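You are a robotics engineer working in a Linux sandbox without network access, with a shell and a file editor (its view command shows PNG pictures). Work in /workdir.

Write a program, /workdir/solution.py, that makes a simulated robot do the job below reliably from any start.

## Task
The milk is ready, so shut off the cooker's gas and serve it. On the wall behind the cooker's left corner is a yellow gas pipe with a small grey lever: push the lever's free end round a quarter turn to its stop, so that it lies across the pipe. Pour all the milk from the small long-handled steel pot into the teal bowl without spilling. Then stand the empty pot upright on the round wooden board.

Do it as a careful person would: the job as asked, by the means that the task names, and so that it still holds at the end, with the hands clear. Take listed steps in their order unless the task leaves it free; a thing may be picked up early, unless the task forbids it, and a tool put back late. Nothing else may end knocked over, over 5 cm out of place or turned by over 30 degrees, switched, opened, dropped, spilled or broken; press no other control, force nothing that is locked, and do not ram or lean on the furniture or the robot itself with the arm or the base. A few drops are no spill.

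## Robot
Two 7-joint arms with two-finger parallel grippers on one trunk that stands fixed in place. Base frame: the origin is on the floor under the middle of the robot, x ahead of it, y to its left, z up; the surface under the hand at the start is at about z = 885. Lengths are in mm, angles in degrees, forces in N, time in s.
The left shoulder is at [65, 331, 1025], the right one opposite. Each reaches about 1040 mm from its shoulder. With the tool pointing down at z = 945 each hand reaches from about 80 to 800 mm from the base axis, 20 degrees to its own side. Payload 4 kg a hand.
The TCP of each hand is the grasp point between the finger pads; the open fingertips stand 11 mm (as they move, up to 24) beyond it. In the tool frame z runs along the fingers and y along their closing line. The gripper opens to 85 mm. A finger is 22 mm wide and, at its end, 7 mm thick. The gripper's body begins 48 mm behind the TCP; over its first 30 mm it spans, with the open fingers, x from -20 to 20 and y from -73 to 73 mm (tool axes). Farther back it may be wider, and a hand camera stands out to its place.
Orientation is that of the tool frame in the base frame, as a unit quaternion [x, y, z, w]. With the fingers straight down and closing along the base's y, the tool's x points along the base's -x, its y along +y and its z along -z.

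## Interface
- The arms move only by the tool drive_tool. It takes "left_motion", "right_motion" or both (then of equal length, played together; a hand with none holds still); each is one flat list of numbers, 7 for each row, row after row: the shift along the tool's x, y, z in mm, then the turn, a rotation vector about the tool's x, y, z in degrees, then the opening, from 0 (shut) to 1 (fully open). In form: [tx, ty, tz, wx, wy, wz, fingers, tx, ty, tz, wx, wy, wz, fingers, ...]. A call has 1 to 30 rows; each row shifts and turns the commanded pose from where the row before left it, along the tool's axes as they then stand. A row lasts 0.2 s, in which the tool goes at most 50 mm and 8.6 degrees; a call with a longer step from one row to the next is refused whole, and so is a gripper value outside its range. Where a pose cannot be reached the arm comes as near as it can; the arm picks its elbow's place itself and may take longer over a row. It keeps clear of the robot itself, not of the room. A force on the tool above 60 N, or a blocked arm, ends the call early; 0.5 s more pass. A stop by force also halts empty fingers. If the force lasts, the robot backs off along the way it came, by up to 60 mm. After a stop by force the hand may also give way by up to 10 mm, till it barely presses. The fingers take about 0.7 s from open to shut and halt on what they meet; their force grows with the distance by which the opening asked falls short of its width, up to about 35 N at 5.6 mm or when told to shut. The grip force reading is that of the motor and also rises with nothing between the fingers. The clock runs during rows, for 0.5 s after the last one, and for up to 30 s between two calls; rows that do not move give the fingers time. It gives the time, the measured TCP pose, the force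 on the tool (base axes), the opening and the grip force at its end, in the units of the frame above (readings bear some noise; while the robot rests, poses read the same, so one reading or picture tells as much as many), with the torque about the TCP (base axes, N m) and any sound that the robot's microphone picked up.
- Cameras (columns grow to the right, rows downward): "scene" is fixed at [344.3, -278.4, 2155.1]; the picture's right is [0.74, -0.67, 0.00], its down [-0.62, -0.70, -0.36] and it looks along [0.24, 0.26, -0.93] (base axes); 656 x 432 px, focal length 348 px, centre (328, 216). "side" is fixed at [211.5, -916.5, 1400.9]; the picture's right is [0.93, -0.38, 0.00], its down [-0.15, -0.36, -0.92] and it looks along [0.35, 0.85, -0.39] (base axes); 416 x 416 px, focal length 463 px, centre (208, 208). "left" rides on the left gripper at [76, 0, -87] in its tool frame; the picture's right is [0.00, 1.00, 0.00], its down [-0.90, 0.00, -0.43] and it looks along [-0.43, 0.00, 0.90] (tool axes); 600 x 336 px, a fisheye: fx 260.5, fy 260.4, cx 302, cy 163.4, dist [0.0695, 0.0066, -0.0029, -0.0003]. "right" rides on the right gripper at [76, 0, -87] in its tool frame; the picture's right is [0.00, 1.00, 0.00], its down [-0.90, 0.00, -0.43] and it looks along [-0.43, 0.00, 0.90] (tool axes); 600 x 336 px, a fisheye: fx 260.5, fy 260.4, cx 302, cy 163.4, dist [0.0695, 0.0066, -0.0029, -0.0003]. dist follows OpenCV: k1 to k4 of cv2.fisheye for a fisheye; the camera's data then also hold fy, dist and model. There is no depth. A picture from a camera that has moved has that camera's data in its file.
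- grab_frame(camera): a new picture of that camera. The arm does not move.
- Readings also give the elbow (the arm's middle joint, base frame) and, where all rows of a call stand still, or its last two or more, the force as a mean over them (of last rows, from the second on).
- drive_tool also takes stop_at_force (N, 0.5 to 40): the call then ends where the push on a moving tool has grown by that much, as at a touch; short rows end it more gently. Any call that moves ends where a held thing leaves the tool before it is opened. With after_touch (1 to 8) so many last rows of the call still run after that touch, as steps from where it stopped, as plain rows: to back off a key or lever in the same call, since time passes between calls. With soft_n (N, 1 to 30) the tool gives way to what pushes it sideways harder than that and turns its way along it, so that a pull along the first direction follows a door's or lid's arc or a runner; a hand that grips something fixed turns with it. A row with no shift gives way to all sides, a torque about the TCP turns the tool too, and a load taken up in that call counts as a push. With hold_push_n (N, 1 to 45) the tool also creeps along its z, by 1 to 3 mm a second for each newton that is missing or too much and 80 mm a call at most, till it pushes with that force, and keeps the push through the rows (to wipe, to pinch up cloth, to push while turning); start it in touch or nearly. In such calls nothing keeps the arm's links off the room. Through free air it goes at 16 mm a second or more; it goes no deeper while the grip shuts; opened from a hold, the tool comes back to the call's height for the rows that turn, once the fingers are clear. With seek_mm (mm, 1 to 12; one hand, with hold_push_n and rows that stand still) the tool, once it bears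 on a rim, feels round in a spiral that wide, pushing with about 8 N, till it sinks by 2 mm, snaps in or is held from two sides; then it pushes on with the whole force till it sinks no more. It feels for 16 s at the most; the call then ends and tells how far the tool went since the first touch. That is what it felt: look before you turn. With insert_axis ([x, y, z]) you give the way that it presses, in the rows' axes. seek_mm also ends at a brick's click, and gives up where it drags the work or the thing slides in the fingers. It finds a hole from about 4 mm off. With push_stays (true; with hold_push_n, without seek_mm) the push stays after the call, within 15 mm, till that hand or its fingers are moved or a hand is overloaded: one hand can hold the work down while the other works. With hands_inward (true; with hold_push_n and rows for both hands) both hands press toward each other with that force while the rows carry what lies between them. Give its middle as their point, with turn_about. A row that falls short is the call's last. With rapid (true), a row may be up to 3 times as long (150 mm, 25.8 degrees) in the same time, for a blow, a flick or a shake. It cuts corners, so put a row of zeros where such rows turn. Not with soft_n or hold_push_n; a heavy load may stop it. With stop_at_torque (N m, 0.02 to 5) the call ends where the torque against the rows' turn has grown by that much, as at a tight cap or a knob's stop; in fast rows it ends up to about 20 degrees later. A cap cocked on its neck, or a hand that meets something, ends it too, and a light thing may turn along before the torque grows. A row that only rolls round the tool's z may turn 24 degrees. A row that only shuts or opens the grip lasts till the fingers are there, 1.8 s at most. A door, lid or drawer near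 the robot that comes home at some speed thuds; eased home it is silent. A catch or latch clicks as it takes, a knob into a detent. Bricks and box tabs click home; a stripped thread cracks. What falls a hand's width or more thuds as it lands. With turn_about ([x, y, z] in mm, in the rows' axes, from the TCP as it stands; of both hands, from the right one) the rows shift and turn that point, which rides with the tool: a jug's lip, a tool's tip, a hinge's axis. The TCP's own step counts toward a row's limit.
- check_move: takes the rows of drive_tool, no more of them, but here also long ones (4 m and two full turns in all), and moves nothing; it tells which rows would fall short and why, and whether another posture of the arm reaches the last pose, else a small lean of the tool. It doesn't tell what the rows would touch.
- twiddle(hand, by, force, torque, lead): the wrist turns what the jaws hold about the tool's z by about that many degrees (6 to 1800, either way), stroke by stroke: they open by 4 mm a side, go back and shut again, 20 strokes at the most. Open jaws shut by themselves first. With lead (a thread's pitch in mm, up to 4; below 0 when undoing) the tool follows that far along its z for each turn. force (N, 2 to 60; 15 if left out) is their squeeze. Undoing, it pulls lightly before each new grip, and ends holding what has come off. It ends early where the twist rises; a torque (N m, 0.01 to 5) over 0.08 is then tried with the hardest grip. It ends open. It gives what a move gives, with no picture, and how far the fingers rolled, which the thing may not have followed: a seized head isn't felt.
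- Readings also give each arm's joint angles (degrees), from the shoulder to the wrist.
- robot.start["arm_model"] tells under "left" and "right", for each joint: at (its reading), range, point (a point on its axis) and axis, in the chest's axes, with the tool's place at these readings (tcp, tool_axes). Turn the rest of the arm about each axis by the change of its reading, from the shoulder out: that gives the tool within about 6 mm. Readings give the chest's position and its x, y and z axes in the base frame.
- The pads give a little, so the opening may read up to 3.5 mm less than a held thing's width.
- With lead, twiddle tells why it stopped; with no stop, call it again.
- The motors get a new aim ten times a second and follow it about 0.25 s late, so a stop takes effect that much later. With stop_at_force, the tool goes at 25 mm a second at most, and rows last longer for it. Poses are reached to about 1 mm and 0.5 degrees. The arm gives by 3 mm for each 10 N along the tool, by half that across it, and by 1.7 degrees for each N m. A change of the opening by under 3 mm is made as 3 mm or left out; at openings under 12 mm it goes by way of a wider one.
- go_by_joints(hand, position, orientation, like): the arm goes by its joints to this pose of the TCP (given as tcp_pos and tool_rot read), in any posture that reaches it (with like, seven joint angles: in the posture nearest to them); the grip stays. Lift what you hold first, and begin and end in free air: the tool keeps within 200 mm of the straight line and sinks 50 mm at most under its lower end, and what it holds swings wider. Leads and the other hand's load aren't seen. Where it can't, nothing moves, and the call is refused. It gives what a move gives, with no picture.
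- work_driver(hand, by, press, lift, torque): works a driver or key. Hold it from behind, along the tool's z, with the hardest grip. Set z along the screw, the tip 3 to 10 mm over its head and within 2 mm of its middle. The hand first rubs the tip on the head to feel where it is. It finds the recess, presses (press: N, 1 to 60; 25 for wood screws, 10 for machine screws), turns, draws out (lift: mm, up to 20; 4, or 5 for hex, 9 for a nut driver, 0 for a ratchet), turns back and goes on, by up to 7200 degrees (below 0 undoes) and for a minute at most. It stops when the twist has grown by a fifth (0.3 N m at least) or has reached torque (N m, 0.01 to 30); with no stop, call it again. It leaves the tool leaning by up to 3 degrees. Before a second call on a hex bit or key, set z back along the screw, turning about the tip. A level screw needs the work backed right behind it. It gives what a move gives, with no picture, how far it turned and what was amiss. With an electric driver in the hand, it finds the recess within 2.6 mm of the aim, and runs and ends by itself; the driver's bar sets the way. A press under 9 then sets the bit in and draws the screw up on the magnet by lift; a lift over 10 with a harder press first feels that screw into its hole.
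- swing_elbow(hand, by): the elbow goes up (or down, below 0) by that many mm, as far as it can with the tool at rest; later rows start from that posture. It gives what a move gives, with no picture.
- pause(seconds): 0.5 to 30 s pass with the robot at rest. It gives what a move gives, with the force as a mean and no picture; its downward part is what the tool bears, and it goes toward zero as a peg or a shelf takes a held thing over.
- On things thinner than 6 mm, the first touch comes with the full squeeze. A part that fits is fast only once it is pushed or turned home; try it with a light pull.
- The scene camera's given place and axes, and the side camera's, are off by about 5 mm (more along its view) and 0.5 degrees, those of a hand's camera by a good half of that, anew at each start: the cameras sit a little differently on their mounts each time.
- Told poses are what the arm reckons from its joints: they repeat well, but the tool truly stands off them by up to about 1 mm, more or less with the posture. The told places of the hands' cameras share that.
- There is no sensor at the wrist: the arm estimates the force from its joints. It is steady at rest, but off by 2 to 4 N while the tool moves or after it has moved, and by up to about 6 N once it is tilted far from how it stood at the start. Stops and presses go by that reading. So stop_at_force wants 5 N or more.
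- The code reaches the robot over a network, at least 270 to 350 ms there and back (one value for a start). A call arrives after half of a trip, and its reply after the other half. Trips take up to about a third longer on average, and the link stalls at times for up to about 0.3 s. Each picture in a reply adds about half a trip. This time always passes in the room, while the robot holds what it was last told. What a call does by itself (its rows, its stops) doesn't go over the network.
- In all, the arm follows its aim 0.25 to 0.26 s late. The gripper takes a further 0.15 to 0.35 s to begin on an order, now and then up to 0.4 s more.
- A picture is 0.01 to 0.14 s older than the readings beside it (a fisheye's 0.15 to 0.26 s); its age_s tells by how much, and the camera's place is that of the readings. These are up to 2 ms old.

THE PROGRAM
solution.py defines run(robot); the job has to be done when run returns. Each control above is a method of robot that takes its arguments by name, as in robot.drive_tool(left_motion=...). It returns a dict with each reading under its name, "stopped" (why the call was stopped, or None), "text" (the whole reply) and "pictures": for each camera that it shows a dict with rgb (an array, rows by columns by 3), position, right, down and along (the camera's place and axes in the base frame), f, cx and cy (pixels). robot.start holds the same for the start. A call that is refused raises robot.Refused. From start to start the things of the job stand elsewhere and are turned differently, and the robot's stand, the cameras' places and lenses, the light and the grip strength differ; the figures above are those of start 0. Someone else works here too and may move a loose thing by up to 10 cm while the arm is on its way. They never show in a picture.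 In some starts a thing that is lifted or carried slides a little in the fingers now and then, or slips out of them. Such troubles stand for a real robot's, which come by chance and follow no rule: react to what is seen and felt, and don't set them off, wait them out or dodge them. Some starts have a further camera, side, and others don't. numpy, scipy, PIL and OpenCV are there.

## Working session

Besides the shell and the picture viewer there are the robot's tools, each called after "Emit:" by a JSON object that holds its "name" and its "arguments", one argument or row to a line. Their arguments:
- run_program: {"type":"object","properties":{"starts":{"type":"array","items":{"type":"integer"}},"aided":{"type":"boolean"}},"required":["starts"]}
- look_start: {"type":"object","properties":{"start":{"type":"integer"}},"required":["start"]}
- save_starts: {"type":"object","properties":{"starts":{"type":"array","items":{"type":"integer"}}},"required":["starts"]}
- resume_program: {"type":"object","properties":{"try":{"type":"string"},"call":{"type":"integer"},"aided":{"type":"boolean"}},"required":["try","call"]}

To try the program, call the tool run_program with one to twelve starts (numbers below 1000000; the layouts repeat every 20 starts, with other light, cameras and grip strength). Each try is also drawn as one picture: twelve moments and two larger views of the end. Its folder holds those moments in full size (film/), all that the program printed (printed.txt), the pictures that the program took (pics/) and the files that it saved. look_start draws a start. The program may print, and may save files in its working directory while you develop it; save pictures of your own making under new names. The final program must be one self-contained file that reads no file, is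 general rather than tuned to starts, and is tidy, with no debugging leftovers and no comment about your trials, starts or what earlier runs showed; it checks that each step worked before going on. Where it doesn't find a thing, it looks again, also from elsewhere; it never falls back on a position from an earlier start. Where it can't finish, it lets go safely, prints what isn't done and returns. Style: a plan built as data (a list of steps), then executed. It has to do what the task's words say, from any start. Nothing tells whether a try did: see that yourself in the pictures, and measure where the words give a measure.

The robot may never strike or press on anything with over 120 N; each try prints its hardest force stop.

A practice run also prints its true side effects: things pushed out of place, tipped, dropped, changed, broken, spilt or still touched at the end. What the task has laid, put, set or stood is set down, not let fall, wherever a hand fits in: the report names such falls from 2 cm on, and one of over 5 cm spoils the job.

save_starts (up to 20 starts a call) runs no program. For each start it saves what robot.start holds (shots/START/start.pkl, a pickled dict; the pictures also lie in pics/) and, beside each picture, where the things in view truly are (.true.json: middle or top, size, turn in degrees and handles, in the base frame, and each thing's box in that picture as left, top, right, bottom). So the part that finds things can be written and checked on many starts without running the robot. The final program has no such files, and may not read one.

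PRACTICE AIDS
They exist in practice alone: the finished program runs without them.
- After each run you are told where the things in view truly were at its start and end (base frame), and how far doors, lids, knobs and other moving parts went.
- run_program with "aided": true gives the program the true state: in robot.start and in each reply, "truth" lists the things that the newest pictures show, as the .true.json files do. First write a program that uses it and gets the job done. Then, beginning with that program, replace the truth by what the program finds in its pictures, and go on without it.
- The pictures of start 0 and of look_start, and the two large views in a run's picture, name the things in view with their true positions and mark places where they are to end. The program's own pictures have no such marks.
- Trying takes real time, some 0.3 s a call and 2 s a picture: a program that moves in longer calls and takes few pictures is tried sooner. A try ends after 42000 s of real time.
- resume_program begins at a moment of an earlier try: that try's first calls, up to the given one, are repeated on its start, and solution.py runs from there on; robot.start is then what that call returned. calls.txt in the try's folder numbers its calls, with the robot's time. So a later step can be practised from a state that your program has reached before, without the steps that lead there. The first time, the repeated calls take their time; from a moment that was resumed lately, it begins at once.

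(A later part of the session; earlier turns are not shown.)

View /workdir/out/o.png

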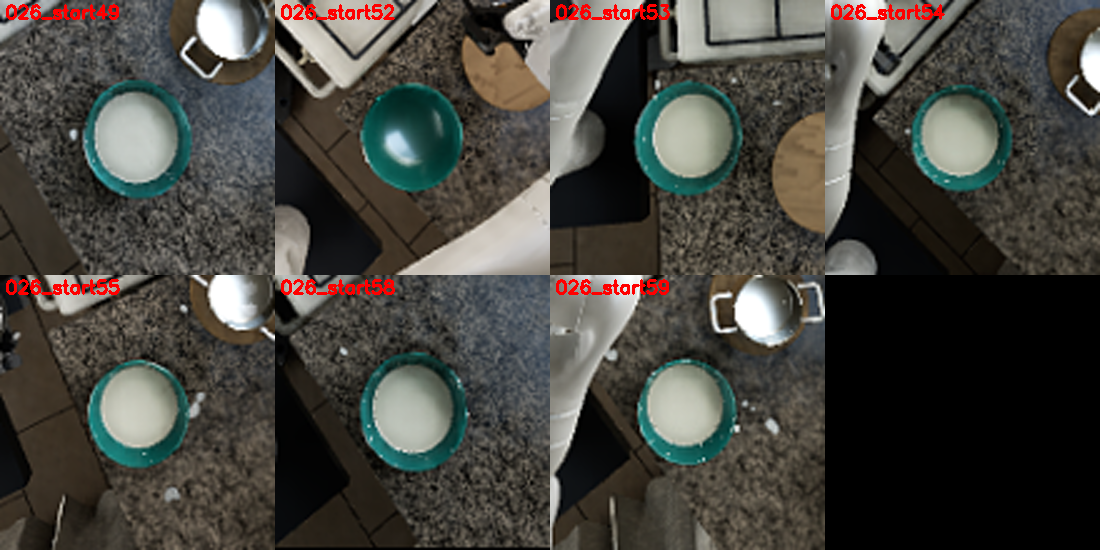

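```bash
cd /workdir; ls; ls dev; wc -l dev/p*.py solution.py
```

```text
dev
out
pics
runs
shots
solution.py
start0
build.sh
common.py
devlog.py
dv.py
e1.py
e2.py
e3.py
e4.py
e5.py
e6.py
e7.py
e8.py
exp.sh
kin.py
lk.py
mk_sets.py
mock.py
p1_geometry.py
p2_arms.py
p3_vision.py
p3b_finders.py
p4_body.py
p5_job.py
room_probe.py
scores.sh
t_23.py
t_a.py
t_b.py
t_dbg.py
t_e4.py
t_f1.py
t_f2.py
t_f3.py
t_f4.py
t_f5.py
t_f6.py
t_f7.py
t_f8.py
t_g.py
t_hob.py
t_hob2.py
t_ik.py
t_ov.py
t_plan.py
t_pot.py
t_pour.py
t_valveplan.py
v_diff.py
v_end.py
v_exp.py
v_film.py
v_ortho.py
v_pour.py
   148 dev/p1_geometry.py
   201 dev/p2_arms.py
   103 dev/p3_vision.py
   137 dev/p3b_finders.py
   110 dev/p4_body.py
   415 dev/p5_job.py
  1149 solution.py
  2263 total
```

```bash
cd /workdir; cat dev/p1_geometry.py dev/p2_arms.py
```

```text
"""Shut the cooker's gas valve, pour the milk into the teal bowl and stand the pot on the board.

The left hand pushes the lever; the right hand carries the pot by its rim. Lengths are in mm, angles in
degrees, and poses are 4 x 4 matrices in the robot's base frame unless a name says otherwise.
"""
from collections import namedtuple

import cv2
import numpy as np
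from scipy import ndimage
from scipy.optimize import least_squares, minimize
from scipy.spatial.transform import Rotation

X, Y, Z = np.eye(3)
RANDOM = np.random.default_rng(0)


class Trouble(Exception):
    """A step did not work."""


# ---------------------------------------------------------------- geometry

def shift(x=0.0, y=0.0, z=0.0):
    pose = np.eye(4)
    pose[:3, 3] = x, y, z
    return pose


def turn(axis, degrees):
    pose = np.eye(4)
    pose[:3, :3] = Rotation.from_rotvec(np.multiply(axis, degrees), degrees=True).as_matrix()
    return pose


def place(pose, points):
    return np.asarray(points, float) @ np.swapaxes(pose[..., :3, :3], -1, -2) + (
        pose[..., None, :3, 3] if np.ndim(points) > 1 else pose[..., :3, 3])


def heading_of(pose):
    return np.degrees(np.arctan2(pose[1, 0], pose[0, 0]))


def tilt_of(pose):
    return np.degrees(np.arccos(np.clip(pose[2, 2], -1, 1)))


def apart(a, b):
    return np.linalg.norm(a[..., :3, 3] - b[..., :3, 3], axis=-1)


def pointing(heading, dip):
    """Tool whose fingers point along a heading and dip below level, with the camera on top."""
    return turn(Z, heading) @ turn(Y, dip + 90) @ turn(Z, 180)


def twist_between(a, b):
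    return Rotation.from_matrix(np.swapaxes(a[..., :3, :3], -1, -2) @ b[..., :3, :3]).as_rotvec(degrees=True)


def blend(a, b, share):
    """The pose a share of the way from a to b; either may be a stack of poses."""
    pose = a + (b - a) * share
    pose[..., :3, :3] = a[..., :3, :3] @ Rotation.from_rotvec(twist_between(a, b) * share, degrees=True).as_matrix()
    return pose


def steps_between(a, b, step, swing):
    angle = np.linalg.norm(twist_between(a, b), axis=-1).max()
    return max(1, int(np.ceil(max(apart(a, b).max() / step, angle / swing))))


def ring(radius, z, count):
    angles = np.linspace(0, 2 * np.pi, count, endpoint=False)
    return np.column_stack([radius * np.cos(angles), radius * np.sin(angles), np.full(count, z)])


def distances(a, b):
    square = (a * a).sum(-1)[..., None] + (b * b).sum(-1)[..., None, :] - 2 * a @ np.swapaxes(b, -1, -2)
    return np.sqrt(np.maximum(square, 0))


class Box:
    def __init__(self, low, high, frame=np.eye(4)):
        self.half = np.subtract(high, low) / 2
        self.inverse = np.linalg.inv(frame @ shift(*(low + self.half)))

    def distance(self, points):
        excess = np.abs(place(self.inverse, points)) - self.half
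        return np.linalg.norm(np.maximum(excess, 0), axis=-1) + np.minimum(excess.max(-1), 0)


class Post:
    """An upright cylinder that stands on the x-y plane."""

    def __init__(self, centre, radius, top):
        self.centre, self.radius, self.top = np.array(centre[:2]), radius, top

    def distance(self, points):
        out = np.linalg.norm(points[..., :2] - self.centre, axis=-1) - self.radius
        over = np.maximum(points[..., 2] - self.top, -points[..., 2])
        return np.hypot(np.maximum(out, 0), np.maximum(over, 0)) + np.minimum(np.maximum(out, over), 0)


# ---------------------------------------------------------------- shapes of the things

COUNTER_Z, GRATE_Z = 890.0, 915.0
BOWL_RADIUS, BOWL_TOP = 72.5, COUNTER_Z + 63
BOARD_RADIUS, BOARD_TOP = 80.0, COUNTER_Z + 16

# The pot's frame lies in the middle of its foot, with x along the handles.
POT_RADIUS, POT_HEIGHT = 52.0, 65.0
HANDLE_Z, HANDLE_WIDTH, HANDLE_END = 54.0, 55.0, 86.0
POT_HULL = np.vstack([ring(POT_RADIUS, 0, 12), ring(POT_RADIUS, POT_HEIGHT, 12),
                      [[x * HANDLE_END, y * HANDLE_WIDTH / 2, HANDLE_Z] for x in (-1, 1) for y in (-1, 1)]])
POT_PARTS = [Post((0, 0), POT_RADIUS, POT_HEIGHT),
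             Box((-HANDLE_END, -HANDLE_WIDTH / 2, HANDLE_Z - 3), (HANDLE_END, HANDLE_WIDTH / 2, HANDLE_Z + 3))]

# The valve's frame lies on its pivot, with x into the wall; the lever shuts from up (0) toward -y (90).
LEVER_X, LEVER_WIDTH, LEVER_LENGTH = -24.0, 14.0, 65.0

# The kitchen's frame lies on the floor under the middle of the cooker's grates, with x toward the wall.
VALVE_IN_KITCHEN = shift(276, 415, 1020)
DOOR_IN_KITCHEN = shift(268, 546, 0) @ turn(Z, 6)


def furniture(kitchen):
    fixed = [((290, -1600, 0), (700, 527, 2600)),        # wall
             ((-295, -1600, 0), (290, 407, COUNTER_Z)),  # counter
             ((-348, -278, 0), (290, 285, GRATE_Z)),     # cooker with its knobs and rail
             ((240, -278, 0), (290, 285, 945)),          # its back ledge
             ((-138, 37, 900), (-88, 217, 1093)),        # kettle's spout and handle
             ((-130, -850, 890), (210, -640, 1010)),     # room for the basket
             ((-143, -1300, 1000), (290, -753, 2600)),   # boiler
             ((-2000, 1100, 0), (700, 2000, 2600)),      # chairs and the other door leaf
             ((-2000, -2000, 2250), (700, 2000, 2600))]  # ceiling
    door = [((-697, -22, 0), (0, 22, 2100)), ((-680, -85, 900), (-505, 85, 960)), ((-665, -70, 960), (-635, 70, 1110))]
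    kettle = Post(place(kitchen, np.array([-113, 148, 0])), 82, 1025)
    return [Box(*box, kitchen) for box in fixed] + [Box(*box, kitchen @ DOOR_IN_KITCHEN) for box in door] + [kettle]


def bottles(kitchen, board):
    """The room behind the board, where the bottles stand."""
    front = np.clip(place(np.linalg.inv(kitchen), board)[0] + 110, 50, 250)
    return Box((front, -700, COUNTER_Z), (290, -445, 1125), kitchen)


# ---------------------------------------------------------------- arm model and path planning

TRUNK = [Box((-95, -470, 600), (160, 470, 742)), Box((-100, -42, 740), (-15, 42, 1500)),
         Box((-95, -125, 1400), (105, 125, 1620))]
SHOULDERS = [Post((60, 330), 55, 1075), Post((60, -330), 55, 1075)]

# Balls that cover the arm: (share of the link, radius), and for the hand (x, y, z, radius) in the tool's frame.
UPPER_ARM = np.array([[0.3, 55], [0.45, 52], [0.6, 52], [0.73, 55], [0.86, 62], [1.0, 72]])
FOREARM = np.array([[0.2, 60], [0.4, 50], [0.6, 48], [0.8, 54], [1.0, 60]])
HAND = np.array([[0, 0, -250, 50], [0, 0, -200, 48], [0, 0, -155, 48], [0, 0, -110, 46], [58, -25, -165, 28],
                 [58, 25, -165, 28], [76, 0, -92, 30], [-50, 0, -105, 28], [0, -45, -68, 30], [0, 45, -68, 30],
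                 [0, -40, -30, 20], [0, 40, -30, 20], [0, 0, -5, 14]], float)
JOINT_WEIGHT = np.array([1, 1.3, 0.9, 1, 0.6, 0.6, 0.35])
JOINT_SPARE = np.array([42, 35, 42, 20, 42, 25, 42])
LONGEST_LEG = 22.0  # go_by_joints keeps to the posture asked for only over short legs


class Arm:
    """Kinematics of one arm, for stacks of postures."""

    def __init__(self, start, side):
        model = start["arm_model"][side]
        chest, chest_axes = np.array(start["chest position"]), np.array(start["chest axes"])
        self.rest = np.array(model["at"])
        self.low, self.high = np.array(model["range"]).T
        self.points = chest + np.array(model["point"]) @ chest_axes
        self.axes = np.array(model["axis"]) @ chest_axes
        self.axes /= np.linalg.norm(self.axes, axis=1, keepdims=True)
        self.tool = shift(*(chest + np.array(model["tcp"]) @ chest_axes))
        self.tool[:3, :3] = Rotation.from_matrix((np.array(model["tool_axes"]) @ chest_axes).T).as_matrix()

    def chain(self, q):
        """Points and axes of the joints, and the tool's pose."""
        q = np.atleast_2d(q)
        moved, points, axes = np.tile(np.eye(4), (len(q), 1, 1)), [], []
        for angle, point, axis in zip(np.radians(q - self.rest).T[..., None, None], self.points, self.axes):
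            points.append(place(moved, point))
            axes.append(moved[:, :3, :3] @ axis)
            cross = np.cross(np.eye(3), axis)
            moved[:, :3, :3] = moved[:, :3, :3] @ (np.eye(3) + np.sin(angle) * cross + (1 - np.cos(angle)) * (cross @ cross))
            moved[:, :3, 3] = points[-1] - moved[:, :3, :3] @ point
        return np.stack(points, 1), np.stack(axes, 1), moved @ self.tool

    def solve(self, pose, q, rounds):
        """Least-motion inverse kinematics from the postures q, and which of them arrived."""
        for _ in range(rounds):
            points, axes, tool = self.chain(q)
            spin = Rotation.from_matrix(pose[..., :3, :3] @ tool[:, :3, :3].transpose(0, 2, 1)).as_rotvec()
            miss = np.hstack([pose[..., :3, 3] - tool[:, :3, 3], 200 * spin])
            jacobian = np.concatenate([np.cross(axes, tool[:, None, :3, 3] - points), 200 * axes], 2)
            step = (jacobian @ np.linalg.solve(jacobian.transpose(0, 2, 1) @ jacobian + 100 * np.eye(6), miss[..., None]))[..., 0]
            step *= np.minimum(1, 0.4 / (np.abs(step).max(1, keepdims=True) + 1e-9))
            q = np.clip(q + np.degrees(step), self.low + 4, self.high - 4)
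        return q, np.linalg.norm(miss, axis=1) < 1.5

    def balls(self, q, hand=HAND):
        points, _, tool = self.chain(q)
        shoulder, elbow, wrist = points[:, 1:2], points[:, 3:4], points[:, 5:6]
        centres = [shoulder + (elbow - shoulder) * UPPER_ARM[:, :1], elbow + (wrist - elbow) * FOREARM[:, :1],
                   place(tool, hand[:, :3])]
        return np.concatenate(centres, 1), np.r_[UPPER_ARM[:, 1], FOREARM[:, 1], hand[:, 3]]


def joint_line(a, b, step=2.0):
    return np.linspace(a, b, int(np.abs(b - a).max() / step) + 2)


class Planner:
    """Keeps one arm, and what it carries, clear of the room and of the rest of the robot."""

    def __init__(self, arm, obstacles, other_arm, load=()):
        self.arm, self.obstacles, self.other_arm = arm, obstacles + TRUNK, other_arm
        self.hand = np.vstack([HAND] + [[*point, 0] for point in load])

    def gaps(self, q):
        """Free room round each ball of each posture."""
        centres, radii = self.arm.balls(q, self.hand)
        upper, hand = len(UPPER_ARM) - 1, len(UPPER_ARM) + len(FOREARM) + 1
        gap = np.min([thing.distance(centres) for thing in self.obstacles], 0)
        gap = np.minimum(gap, (distances(centres, self.other_arm[0]) - self.other_arm[1]).min(-1))
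        for shoulder in SHOULDERS:
            gap[:, upper:] = np.minimum(gap[:, upper:], shoulder.distance(centres[:, upper:]))
        gap[:, hand:] = np.minimum(gap[:, hand:], (distances(centres[:, hand:], centres[:, :upper]) - radii[:upper]).min(-1))
        return gap - radii

    def clearance(self, q):
        return self.gaps(q).min(1)

    def rehearse(self, q, ways):
        """Follow each way (a list of poses) from its posture as drive_tool would: its cost and last posture."""
        ways, last = np.asarray(ways), self.arm.chain(q)[2]
        arrived, tightest, spare, motion = True, np.inf, np.inf, 0
        for pose in np.swapaxes(ways, 0, 1):
            count = steps_between(last, pose, 30, 7)
            for k in range(1, count + 1):
                before = q
                q, there = self.arm.solve(blend(last, pose, k / count), q, 4)
                arrived = arrived & there
                tightest = np.minimum(tightest, self.gaps(q))
                spare = np.minimum(spare, np.minimum(q - self.arm.low, self.arm.high - q))
                motion = motion + np.abs(q - before).max(1)
            last = pose
        arm_and_hand = len(UPPER_ARM) + len(FOREARM) + len(HAND)
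        comfort = np.where(np.arange(tightest.shape[1]) < arm_and_hand, 75, 30)
        cost = (np.maximum(comfort - tightest, 0) ** 2).sum(1) / 10 + (np.maximum(JOINT_SPARE - spare, 0) ** 2).sum(1) / 3
        safe = arrived & (tightest[:, :arm_and_hand].min(1) > 3) & (tightest.min(1) > -8)
        return np.where(safe, cost + motion, np.inf), q

    def entries(self, way, now):
        """The best few postures from which to follow a way: their costs, and the first and last postures."""
        q, arrived = self.arm.solve(way[0], RANDOM.uniform(self.arm.low, self.arm.high, (200, 7)) * 0.8, 50)
        q = q[arrived & (self.clearance(q) > 0)]
        if not len(q):
            return []
        q = q[np.unique(np.round(q[:, :3] / 12), axis=0, return_index=True)[1]]
        cost, last = self.rehearse(q, [way])
        cost += 0.4 * np.linalg.norm((q - now) * JOINT_WEIGHT, axis=1)
        return [(cost[k], q[k], last[k]) for k in np.argsort(cost)[:16] if np.isfinite(cost[k])]

    def crowding(self, q, comfort):
        probes = np.atleast_2d(q)[:, None] + np.vstack([np.zeros(7), 0.2 * np.eye(7)])
        crowd = (np.maximum(comfort - self.gaps(probes.reshape(-1, 7)), 0) ** 3).sum(1).reshape(-1, 8) / 400
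        return crowd[:, 0].sum(), (crowd[:, 1:] - crowd[:, :1]) / 0.2

    def escape(self, q, wanted=45.0):
        """A nearby posture that has backed straight away from whatever is close."""
        for _ in range(40):
            if self.clearance(q)[0] >= wanted:
                break
            slope = self.crowding(q, wanted + 10)[1][0] / JOINT_WEIGHT ** 2
            q = np.clip(q - 0.5 * slope / np.abs(slope).max(), self.arm.low + 1, self.arm.high - 1)
        return q

    def search(self, a, b, margin):
        """A free path of postures from a to b, by two random trees that grow toward each other."""
        def free_part(p, q):
            line = joint_line(p, q)
            return line[:np.argmin(np.r_[self.clearance(line) >= margin, False])]

        def grow(tree, goal, reach):
            branch = min(tree, key=lambda path: np.sum(((path[-1] - goal) * JOINT_WEIGHT) ** 2))
            part = free_part(branch[-1], branch[-1] + (goal - branch[-1]) * min(1, reach / (np.abs(goal - branch[-1]).max() + 1e-9)))
            if len(part) > 1:
                tree.append(branch + [part[-1]])
            return tree[-1][-1]

        trees = [[a]], [[b]]
        for k in range(3000):
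            new = grow(trees[k % 2], RANDOM.uniform(self.arm.low + 15, self.arm.high - 15), 40)
            if np.allclose(grow(trees[1 - k % 2], new, 400), new):
                break
        else:
            raise Trouble("there is no free way for the arm")
        path = trees[0][-1] + trees[1][-1][-2::-1]
        for _ in range(80):
            path = np.vstack([joint_line(p, q, 6)[:-1] for p, q in zip(path, path[1:])] + [b])
            i, j = np.sort(RANDOM.choice(len(path), 2, replace=False))
            part = free_part(path[i], path[j])
            if len(part) and np.allclose(part[-1], path[j]):
                path = np.vstack([path[:i + 1], path[j:]])
        return path

    def relax(self, path, count=36):
        """Pull a path taut while pushing it away from obstacles."""
        run = np.r_[0, np.cumsum(np.linalg.norm(np.diff(path, axis=0) * JOINT_WEIGHT, axis=1))]
        even = np.column_stack([np.interp(np.linspace(0, run[-1], count), run, joint) for joint in path.T])

        def cost(inner):
            crowd, slope = self.crowding(inner.reshape(-1, 7), 75)
            step = np.diff(np.vstack([path[0], inner.reshape(-1, 7), path[-1]]), axis=0) * JOINT_WEIGHT
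            return crowd + 2 * (step ** 2).sum(), (slope + 4 * (step[:-1] - step[1:]) * JOINT_WEIGHT).ravel()

        bounds = list(zip(self.arm.low + 4, self.arm.high - 4)) * (count - 2)
        inner = minimize(cost, even[1:-1].ravel(), jac=True, method="L-BFGS-B", bounds=bounds, options={"maxiter": 80}).x
        return np.vstack([path[0], inner.reshape(-1, 7), path[-1]])

    def corners(self, path):
        """The postures of a path that join it in short legs and keep its clearance."""
        path = np.vstack([joint_line(p, q, 4)[:-1] for p, q in zip(path, path[1:])] + [path[-1]])
        gap, found, i = self.clearance(path), [], 0
        while i < len(path) - 1:
            for j in range(len(path) - 1, i, -1):
                short = np.abs(path[j] - path[i]).max() <= LONGEST_LEG
                if short and self.clearance(joint_line(path[i], path[j])).min() > min(gap[i:j + 1].min(), 55) - 4:
                    break
            found.append(path[j])
            i = j
        return found

    def route(self, a, b):
        """Postures that lead from a to b."""
        def worst(path):
            return min(self.clearance(joint_line(p, q)).min() for p, q in zip(path, path[1:]))

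        if worst([a, b]) >= min(50, self.clearance(np.array([a, b])).min() - 1):
            return self.corners([a, b])
        ends = np.array([self.escape(a), self.escape(b)])
        rough = self.search(*ends, min(28, self.clearance(ends).min() - 2))
        return self.corners([a, *max(self.relax(rough), rough, key=worst), b])
```

```bash
cd /workdir; cat dev/p3_vision.py dev/p3b_finders.py
```

```text
# ---------------------------------------------------------------- seeing

class View:
    """A picture together with the camera that took it."""

    def __init__(self, picture, correction=np.eye(4)):
        self.rgb = np.asarray(picture["rgb"], np.float32)
        self.position = place(correction, picture["position"])
        self.axes = np.array([picture["right"], picture["down"], picture["along"]]) @ correction[:3, :3].T
        self.focus = np.array([picture["f"], picture.get("fy", picture["f"])])
        self.centre = np.array([picture["cx"], picture["cy"]])
        self.bend = picture["dist"] if picture.get("model") == "fisheye" else None
        self.fields = {}

    def project(self, points):
        local = (points - self.position) @ self.axes.T
        if self.bend is None:
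            return self.centre + self.focus * local[..., :2] / np.maximum(local[..., 2:], 1)
        aside = np.linalg.norm(local[..., :2], axis=-1, keepdims=True) + 1e-9
        angle = np.minimum(np.arctan2(aside, local[..., 2:]), 2)
        return self.centre + self.focus * local[..., :2] / aside * angle * np.polyval([*self.bend[::-1], 1], angle ** 2)

    def pixel_size(self, point):
        return np.linalg.norm(point - self.position) / self.focus[0]

    def line_field(self, blur):
        """How clearly, and along which doubled angle, a line or edge runs at each pixel."""
        if blur not in self.fields:
            shade = cv2.GaussianBlur(np.log(self.rgb + 25), (0, 0), 0.6)
            dx, dy = (cv2.Sobel(shade, -1, *order) / 8 for order in ((1, 0), (0, 1)))
            field = np.dstack([(dy * dy - dx * dx).mean(2), (-2 * dx * dy).mean(2)])
            field /= np.linalg.norm(field, axis=2, keepdims=True) + 0.04 ** 2
            self.fields[blur] = cv2.GaussianBlur(field, (0, 0), blur)
        return self.fields[blur]

    def on_lines(self, poses, strokes, blur):
        """For each pose, how well the model's strokes lie on lines of the picture (0 to 1)."""
        first, second = (self.project(place(poses, strokes[:, end])) for end in (0, 1))
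        along, found = second - first, sample(self.line_field(blur), (first + second) / 2)
        x, y = along[..., 0], along[..., 1]
        return np.nan_to_num((found[..., 0] * (x * x - y * y) + found[..., 1] * 2 * x * y) / (x * x + y * y + 1e-9)).mean(-1)

    def in_colour(self, poses, hull, colour, reach):
        """For each pose, the share of the model's outline that bounds a patch of its colour."""
        pixels, outward = self.project(place(poses, hull)), ring(1, 0, 36)[:, :2]
        outline = np.take_along_axis(pixels, (pixels @ outward.T).argmax(1)[..., None], 1)
        if (colour, reach) not in self.fields:
            self.fields[colour, reach] = cv2.GaussianBlur(colour(self.rgb), (0, 0), reach * 0.7)
        inside, outside = (sample(self.fields[colour, reach], outline + side * reach * outward) for side in (-1, 1))
        return (2 * np.nan_to_num(inside - outside) - 0.6).clip(0, 1).mean(-1)


def sample(image, pixels):
    return cv2.remap(image, np.clip(pixels, -9, 9999).astype(np.float32), None, cv2.INTER_LINEAR, borderValue=(np.nan,) * 4)


def strokes(*paths, step=5.0):
    """Short pieces of the lines that join the points of each path."""
    pieces = []
    for path in paths:
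        for a, b in zip(path, path[1:]):
            points = np.linspace(a, b, int(np.ceil(np.linalg.norm(np.subtract(b, a)) / step)) + 1)
            pieces += zip(points, points[1:])
    return np.array(pieces)


def circle(radius, z, count=90):
    points = ring(radius, z, count)
    return [*points, points[0]]


def mirrored(model, *axes):
    for axis in axes:
        model = np.concatenate([model, model * (1 - 2 * axis)])
    return model


def nudges(amounts):
    """Poses from rows of three shifts and three turns."""
    poses = np.tile(np.eye(4), (len(amounts), 1, 1))
    poses[:, :3, 3], poses[:, :3, :3] = amounts[:, :3], Rotation.from_rotvec(amounts[:, 3:], degrees=True).as_matrix()
    return poses


def refine(score, guess, spread, count=150, rounds=6):
    """The pose near a guess that scores best, and its score, by sampling ever closer round the best samples."""
    random, amounts = np.random.default_rng(0), np.zeros((1, 6))
    fresh = random.normal(size=(3 * count, 6)) * spread
    for _ in range(rounds):
        amounts = np.vstack([amounts[:3], fresh])
        scores = score(guess @ nudges(amounts))
        amounts = amounts[np.argsort(-scores)[:count // 10]]
        fresh = amounts[:8].mean(0) + random.normal(size=(count, len(amounts))) @ (amounts - amounts.mean(0)) * (1.5 / len(amounts)) ** 0.5
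    return guess @ nudges(amounts[:1])[0], scores.max()


def sweep(score, frame, x=0, y=0, z=0, heading=0):
    """The pose that scores best on a grid in a frame."""
    x, y, z, heading = (axis.ravel() for axis in np.meshgrid(x, y, z, heading))
    poses = frame @ nudges(np.column_stack([x, y, z, 0 * x, 0 * x, heading]))
    return poses[np.concatenate([score(poses[k:k + 2000]) for k in range(0, len(poses), 2000)]).argmax()]


# ---------------------------------------------------------------- finding the things

def teal(rgb):
    return np.clip((rgb[..., 1:].min(-1) - rgb[..., 0]) / (rgb.sum(-1) + 30) / 0.12, 0, 1)


def wood(rgb):
    """Warmth on a log scale, so that its steps do not depend on the light; strong yellow does not count."""
    red, blue = rgb[..., 0], rgb[..., 2]
    return np.log2(np.maximum(np.where(blue > 0.35 * red, red - blue, 0), 5) + 20)


def yellow(rgb):
    return np.clip(((rgb[..., 1] - rgb[..., 2]) / (rgb[..., 0] + 15) - 0.25) / 0.2, 0, 1)


PAD_LINES = mirrored(np.vstack([
    strokes(*[[(11, y, -26.3), (11, y, 7.8)] for y in (44.5, 49.7)], step=3.5),
    strokes(*[[(11, 45.5, z), (11, 48.7, z)] for z in (-26.3, 7.8)], step=0.9),
    strokes([(11, 41.6, 7.8), (-7.6, 41.6, 7.8), (-7.6, 41.6, -26.3)])]), Y)
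GRATE_LINES = mirrored(strokes(
    [(6, 20, 888), (224, 20, 888), (224, 250, 888), (6, 250, 888), (6, 20, 888)],
    [(6, 135, 910), (70, 135, 910)], [(160, 135, 910), (224, 135, 910)],
    [(115, 20, 910), (115, 90, 910)], [(115, 180, 910), (115, 250, 910)], step=18), X, Y)
POT_LINES = np.vstack([strokes(circle(50.7, POT_HEIGHT)), mirrored(strokes(
    *[[(48, y, HANDLE_Z), (78, y, HANDLE_Z)] for y in (22, 27.6)],
    *[[(x, 0, HANDLE_Z), (x, 20, HANDLE_Z)] for x in (80.2, 85.8)]), X, Y)])
LEVER_LINES = mirrored(strokes(
    *[[(x, 0, LEVER_LENGTH), (x, LEVER_WIDTH / 2, LEVER_LENGTH), (x, LEVER_WIDTH / 2, -6), (x, 0, -6)]
      for x in (LEVER_X - 3, LEVER_X + 3.5)], step=3), Y)
PIPE_HULL = np.vstack([ring(8, z, 36) + 11 * X for z in (-128, 51)])

Dish = namedtuple("Dish", "name profile colour least_score")
BOWL = Dish("bowl", ((BOWL_RADIUS, BOWL_TOP), (66, 925), (55, 903), (38, COUNTER_Z)), teal, 0.28)
BOARD = Dish("board", ((BOARD_RADIUS, BOARD_TOP), (BOARD_RADIUS, COUNTER_Z)), wood, 0.55)


def find_camera_mount(view, tool):
    """Where a hand's camera truly sits in the tool's frame, judged by the open finger pads that it sees."""
    pads, _ = refine(lambda poses: view.on_lines(poses, PAD_LINES, 2.5), tool, [3, 3, 4, 0, 0, 0], 300, 10)
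    pads, score = refine(lambda poses: view.on_lines(poses, PAD_LINES, 1.0), pads, [1, 1, 1, 0, 0, 0], 300, 10)
    NOTE('SCORE mount', round(score, 2))  #DEV
    return place(np.linalg.inv(pads if score > 0.45 else tool), view.position)


def find_kitchen(view, near=None, height_doubt=0.0):
    """The kitchen's frame from the cooker's grates, or None."""
    size = view.pixel_size(np.array([600, 0, GRATE_Z]))
    if near is None:
        near = sweep(lambda poses: view.on_lines(poses, GRATE_LINES[::3], 10 / size), np.eye(4),
                     x=np.arange(350, 900, 14), y=np.arange(-400, 450, 14), heading=np.arange(-16, 17, 4))
    for blur, spread in (7 / size, [9, 9, height_doubt, 0, 0, 1.5]), (1.3, [2, 2, height_doubt / 2, 0, 0, 0.4]):
        near, score = refine(lambda poses: view.on_lines(poses, GRATE_LINES, blur), near, spread)
    NOTE('SCORE kitchen', round(score, 2))  #DEV
    return near if score > 0.3 else None


def find_lever(view, valve):
    """The lever's angle, or None."""
    angles = np.arange(-10, 101, 0.5)
    scores = view.on_lines(valve @ nudges(np.outer(angles, [0, 0, 0, 1, 0, 0])), LEVER_LINES, 1.5)
    NOTE('SCORE lever', round(scores.max(), 2))  #DEV
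    return angles[scores.argmax()] if scores.max() > 0.15 else None


def find_valve(view, near):
    """The valve's frame from its pipe and lever, or None."""
    span = np.arange(-80, 81, 4)
    near = sweep(lambda poses: view.in_colour(poses, PIPE_HULL, yellow, 4), near, y=span, z=span)
    near, _ = refine(lambda poses: view.in_colour(poses, PIPE_HULL, yellow, 3), near, [4, 3, 4, 0, 0, 0])
    angle = find_lever(view, near)
    if angle is None:
        return None
    lever = place(turn(X, angle), LEVER_LINES)
    near, score = refine(lambda poses: view.in_colour(poses, PIPE_HULL, yellow, 1.5) + view.on_lines(poses, lever, 1.5),
                         near, [2, 1.5, 2, 0, 0, 0])
    NOTE('SCORE valve', round(score, 2))  #DEV
    return near if score > 0.7 else None


def find_dish(dish, hand, scene, kitchen, expected):
    """The floor point under the bowl or board, or None. Where little of it shows, that has to fit the expected place."""
    hull = np.vstack([ring(radius, z, 72) for radius, z in dish.profile])
    near = sweep(lambda poses: hand.in_colour(poses, hull[::3], dish.colour, 6) + scene.in_colour(poses, hull[::3], dish.colour, 3),
                 kitchen, x=np.arange(-290, 250, 8), y=np.arange(-900, -250, 8))

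    def closer(view, guess):
        return refine(lambda poses: view.in_colour(poses, hull, dish.colour, 2.5), guess, [4, 4, 0, 0, 0, 0], 100, 5)

    (by_hand, hand_score), (by_scene, scene_score) = closer(hand, near), closer(scene, near)
    NOTE('SCORE', dish.name, round(hand_score + scene_score, 2))  #DEV
    if hand_score + scene_score > dish.least_score:
        return (by_hand if hand_score > 0.2 else by_scene)[:3, 3]
    if expected is not None and closer(hand, shift(*expected))[1] > 0.12:
        return expected
    return None


def shows_milk(view, bowl):
    """Whether white lies in the bowl; None if the bowl is hidden."""
    floor, wall = (np.nan_to_num(sample(teal(view.rgb), view.project(bowl + ring(*circle, 36))[None])).mean()
                   for circle in ((20, COUNTER_Z + 18), (BOWL_RADIUS - 6, BOWL_TOP - 3)))
    NOTE('SCORE milk', round(floor, 2), round(wall, 2))  #DEV
    return bool(floor < 0.3) if wall > 0.6 else None


def find_pot(views, near, reach):
    """The pose of the pot, standing within reach of a place at that place's height, and its score."""
    def score(poses, lines, tolerance):
        return np.mean([view.on_lines(poses, lines, max(1.3, tolerance / view.pixel_size(near[:3, 3]))) for view in views], 0)

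    def closer(guess):
        guess, _ = refine(lambda poses: score(poses, POT_LINES, 2), guess, [3, 3, 0, 0, 0, 4])
        return refine(lambda poses: score(poses, POT_LINES, 0), guess, [1, 1, 0, 0, 0, 1.5])

    thirds = np.array_split(np.arange(-reach, reach + 1, 6), 3)
    guesses = [sweep(lambda poses: score(poses, POT_LINES[::2], 3), near, x=x, y=y, heading=np.arange(-90, 90, 9))
               for x in thirds for y in thirds]
    return max(map(closer, [near, *guesses]), key=lambda found: found[1])


def find_hold(view, tool, taken):
    """How the pot lies in the fingers now, as the tool's pose in the pot's frame, or None.

    From the hold in which it was taken, the pot can hardly do other than turn about the fingers' closing line."""
    lines = place(np.linalg.inv(taken), POT_LINES)

    def score(poses, blur):
        strain = place(np.linalg.inv(tool), poses[:, :3, 3]) ** 2 @ [1, 4, 1] + twist_between(tool, poses) ** 2 @ [2, 0.1, 2]
        return view.on_lines(poses, lines, blur) - 1e-4 * strain

    near, _ = refine(lambda poses: score(poses, 5), tool, [3, 2, 3, 3, 10, 3], 300, 8)
    near, best = refine(lambda poses: score(poses, 2), near, [1, 1, 1, 1.5, 1.5, 1.5], 200, 8)
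    NOTE('SCORE hold', round(best, 2))  #DEV
    return taken @ np.linalg.inv(near) @ tool if best > 0.29 else None
```

```bash
cd /workdir; cat dev/p4_body.py; cat dev/devlog.py; cat dev/build.sh
```

```text
# ---------------------------------------------------------------- the robot

class Body:
    """Moves the robot, takes its pictures and keeps its latest readings."""

    def __init__(self, robot):
        self.robot, self.readings = robot, robot.start
        self.arms = {side: Arm(robot.start, side) for side in ("left", "right")}
        self.opening = {side: 1.0 for side in self.arms}
        self.mounts = {side: find_camera_mount(View(robot.start["pictures"][side]), self.tool(side)) for side in self.arms}
        self.scene_correction = np.eye(4)

    def call(self, control, **arguments):
        """Use one of the robot's controls; tells why it was stopped, if it was."""
        try:
            self.readings = {**self.readings, **getattr(self.robot, control)(**arguments)}
        except self.robot.Refused as refusal:
            raise Trouble(f"{control} was refused: {refusal}") from None
        return self.readings["stopped"]

    def read(self, side, name):
        return np.array(self.readings[f"{side}_{name}"])

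    def joints(self, side):
        return self.read(side, "joint angles")

    def tool(self, side):
        pose = shift(*self.read(side, "tcp_pos"))
        pose[:3, :3] = Rotation.from_quat(self.read(side, "tool_rot")).as_matrix()
        return pose

    def look(self, camera):
        self.call("grab_frame", camera=camera)
        picture = self.readings["pictures"][camera]
        if camera == "scene":
            return View(picture, self.scene_correction)
        return View(picture, shift(*(place(self.tool(camera), self.mounts[camera]) - picture["position"])))

    def planner(self, side, obstacles, load=()):
        other = "left" if side == "right" else "right"
        centres, radii = self.arms[other].balls(self.joints(other))
        return Planner(self.arms[side], obstacles, (centres[0], radii), load)

    def travel(self, side, posture, obstacles):
        """Take the empty hand to a posture through the joints, planning anew where the arm strays from the way."""
        planner = self.planner(side, obstacles)
        for _ in range(5):
            for corner in planner.route(self.joints(side), posture):
                pose = planner.arm.chain(corner)[2][0]
                if self.call("go_by_joints", hand=side, position=pose[:3, 3].tolist(), like=corner.tolist(),
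                             orientation=Rotation.from_matrix(pose[:3, :3]).as_quat().tolist()):
                    raise Trouble(f"the {side} arm was stopped on its way")
                LOG(self, side, f'leg c{planner.clearance(corner)[0]:.0f}/{planner.clearance(self.joints(side))[0]:.0f}', corner)  #DEV
                if np.abs(self.joints(side) - corner).max() > 12:
                    break
            else:
                self.call("pause", seconds=0.5)
                return
        raise Trouble(f"the {side} arm does not keep to its way")

    def drive(self, side, poses, start=None, **options):
        """Pass through the poses, one a row; tells why the move was stopped, if it was.

        The rows count from the arm's last aim: where the hand lags behind that, give it as the start."""
        poses = [self.tool(side) if start is None else start, *poses]
        rows = [[*place(np.linalg.inv(a), b[:3, 3]), *twist_between(a, b), self.opening[side]] for a, b in zip(poses, poses[1:])]
        stopped = self.call("drive_tool", **{f"{side}_motion": np.ravel(rows).tolist()}, **options)
        LOG(self, side, f'drive{len(rows)}', poses[-1])  #DEV
        return stopped

    def follow(self, side, poses):
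        """Pass through the poses in free air."""
        if self.drive(side, poses):
            raise Trouble(f"the {side} arm was stopped: {self.readings['stopped']}")
        if apart(self.tool(side), poses[-1]) > 12:
            raise Trouble(f"the {side} arm fell short")

    def glide(self, side, goal, step=18.0, swing=4.0):
        """Go straight to a pose, starting and ending gently."""
        start = self.tool(side)
        count = steps_between(start, goal, step, swing) + 1
        calls = -(-count // 30)
        shares = (1 - np.cos(np.linspace(0, np.pi, -(-count // calls) + 1)[1:])) / 2
        for call in range(calls):
            self.follow(side, [blend(start, goal, (call + share) / calls) for share in shares])

    def feel(self, side, goal, force, step):
        """Creep toward a nearby pose; true if a touch ended the move."""
        start = self.tool(side)
        count = min(30, steps_between(start, goal, step, 1.0))
        return bool(self.drive(side, [blend(start, goal, k / count) for k in range(1, count + 1)], stop_at_force=force))

    def press(self, side, direction, force):
        """Push along a direction with a steady force for five seconds."""
        tool = self.tool(side)
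        self.drive(side, [tool] * 25, hold_push_n=force, insert_axis=(direction @ tool[:3, :3]).tolist())

    def back_off(self, side, goal):
        """Leave a push for a nearby pose; the first moves may only take up what the arm has given."""
        for _ in range(5):
            self.drive(side, [blend(self.tool(side), goal, k / 4) for k in (1, 2, 3, 4)])
            if apart(self.tool(side), goal) < 3:
                return
        raise Trouble(f"the {side} hand does not come free")

    def grip(self, side, opening):
        self.opening[side] = opening
        self.drive(side, [self.tool(side)] * 3)




_F = open('log.txt', 'w'); _T = {}; _DATA = []
np.set_printoptions(suppress=True, linewidth=200, precision=1)
def NOTE(*a, truth=None):
    t = ''
    if truth and _T:
        t = [v for k, v in _T.items() if truth in k]
        t = 'TRUE ' + str({k: t[0][k] for k in ('centre', 'pivot', 'now', 'tilt', 'yaw') if k in t[0]}) if t else ''
    print(*a, t, file=_F, flush=True)
def LOG(body, side, what, target=None):
    r = body.readings
    extra = [l for l in r['text'].split('\n') if l and not l.startswith(('time_s', 'left_', 'right_', 'chest ')) and 'joints allow' not in l]
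    d = f"dq{np.abs(body.joints(side) - target).max():.0f}" if target.ndim == 1 else f"dp{(body.tool(side) - target)[:3, 3].round(1)}"
    NOTE(f"  {r['time_s']:.0f} {side[0]} {what} p{body.read(side,'tcp_pos').round()} q{body.joints(side).round().astype(int)} {d} F{body.read(side,'contact_force')} w{r[side+'_grip_width']}", *extra)
_look = Body.look
def _devlook(self, camera):
    v = _look(self, camera)
    _T.update({t['name']: t for t in self.readings.get('truth') or []})
    _DATA.append(dict(cam=camera, time=self.readings['time_s'], rgb=v.rgb.astype(np.uint8), view={k: getattr(v, k) for k in ('position', 'axes', 'focus', 'centre', 'bend')}, truth=dict(_T), tool={s: self.tool(s) for s in self.arms}))
    NOTE('  look', camera, len(_DATA) - 1)
    return v
Body.look = _devlook
_run = run
def run(robot):
    import pickle
    try:
        _run(robot)
    finally:
        pickle.dump(_DATA, open('looks.pkl', 'wb'))

def _away(job):
    try: job.body.travel('right', np.array(job.body.robot.start['right_joint angles']), job.obstacles() + [Post(job.pot[:3, 3], 90, 990)]); job.body.call('pause', seconds=15)
    except Trouble as t: print('epilogue', t)
PLAN.append(Step('epilogue', [_away], [[]]))
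#!/bin/bash
# build.sh dev|final [outfile]
cd /workdir/dev; out=${2:-../solution.py}
P="p1_geometry.py p2_arms.py p3_vision.py p3b_finders.py p4_body.py p5_job.py"
if [ "$1" = dev ]; then cat $P devlog.py > $out; else cat $P | grep -v '#DEV' > $out; fi
python3 -c "import ast;ast.parse(open('$out').read())"; wc -l $out
```

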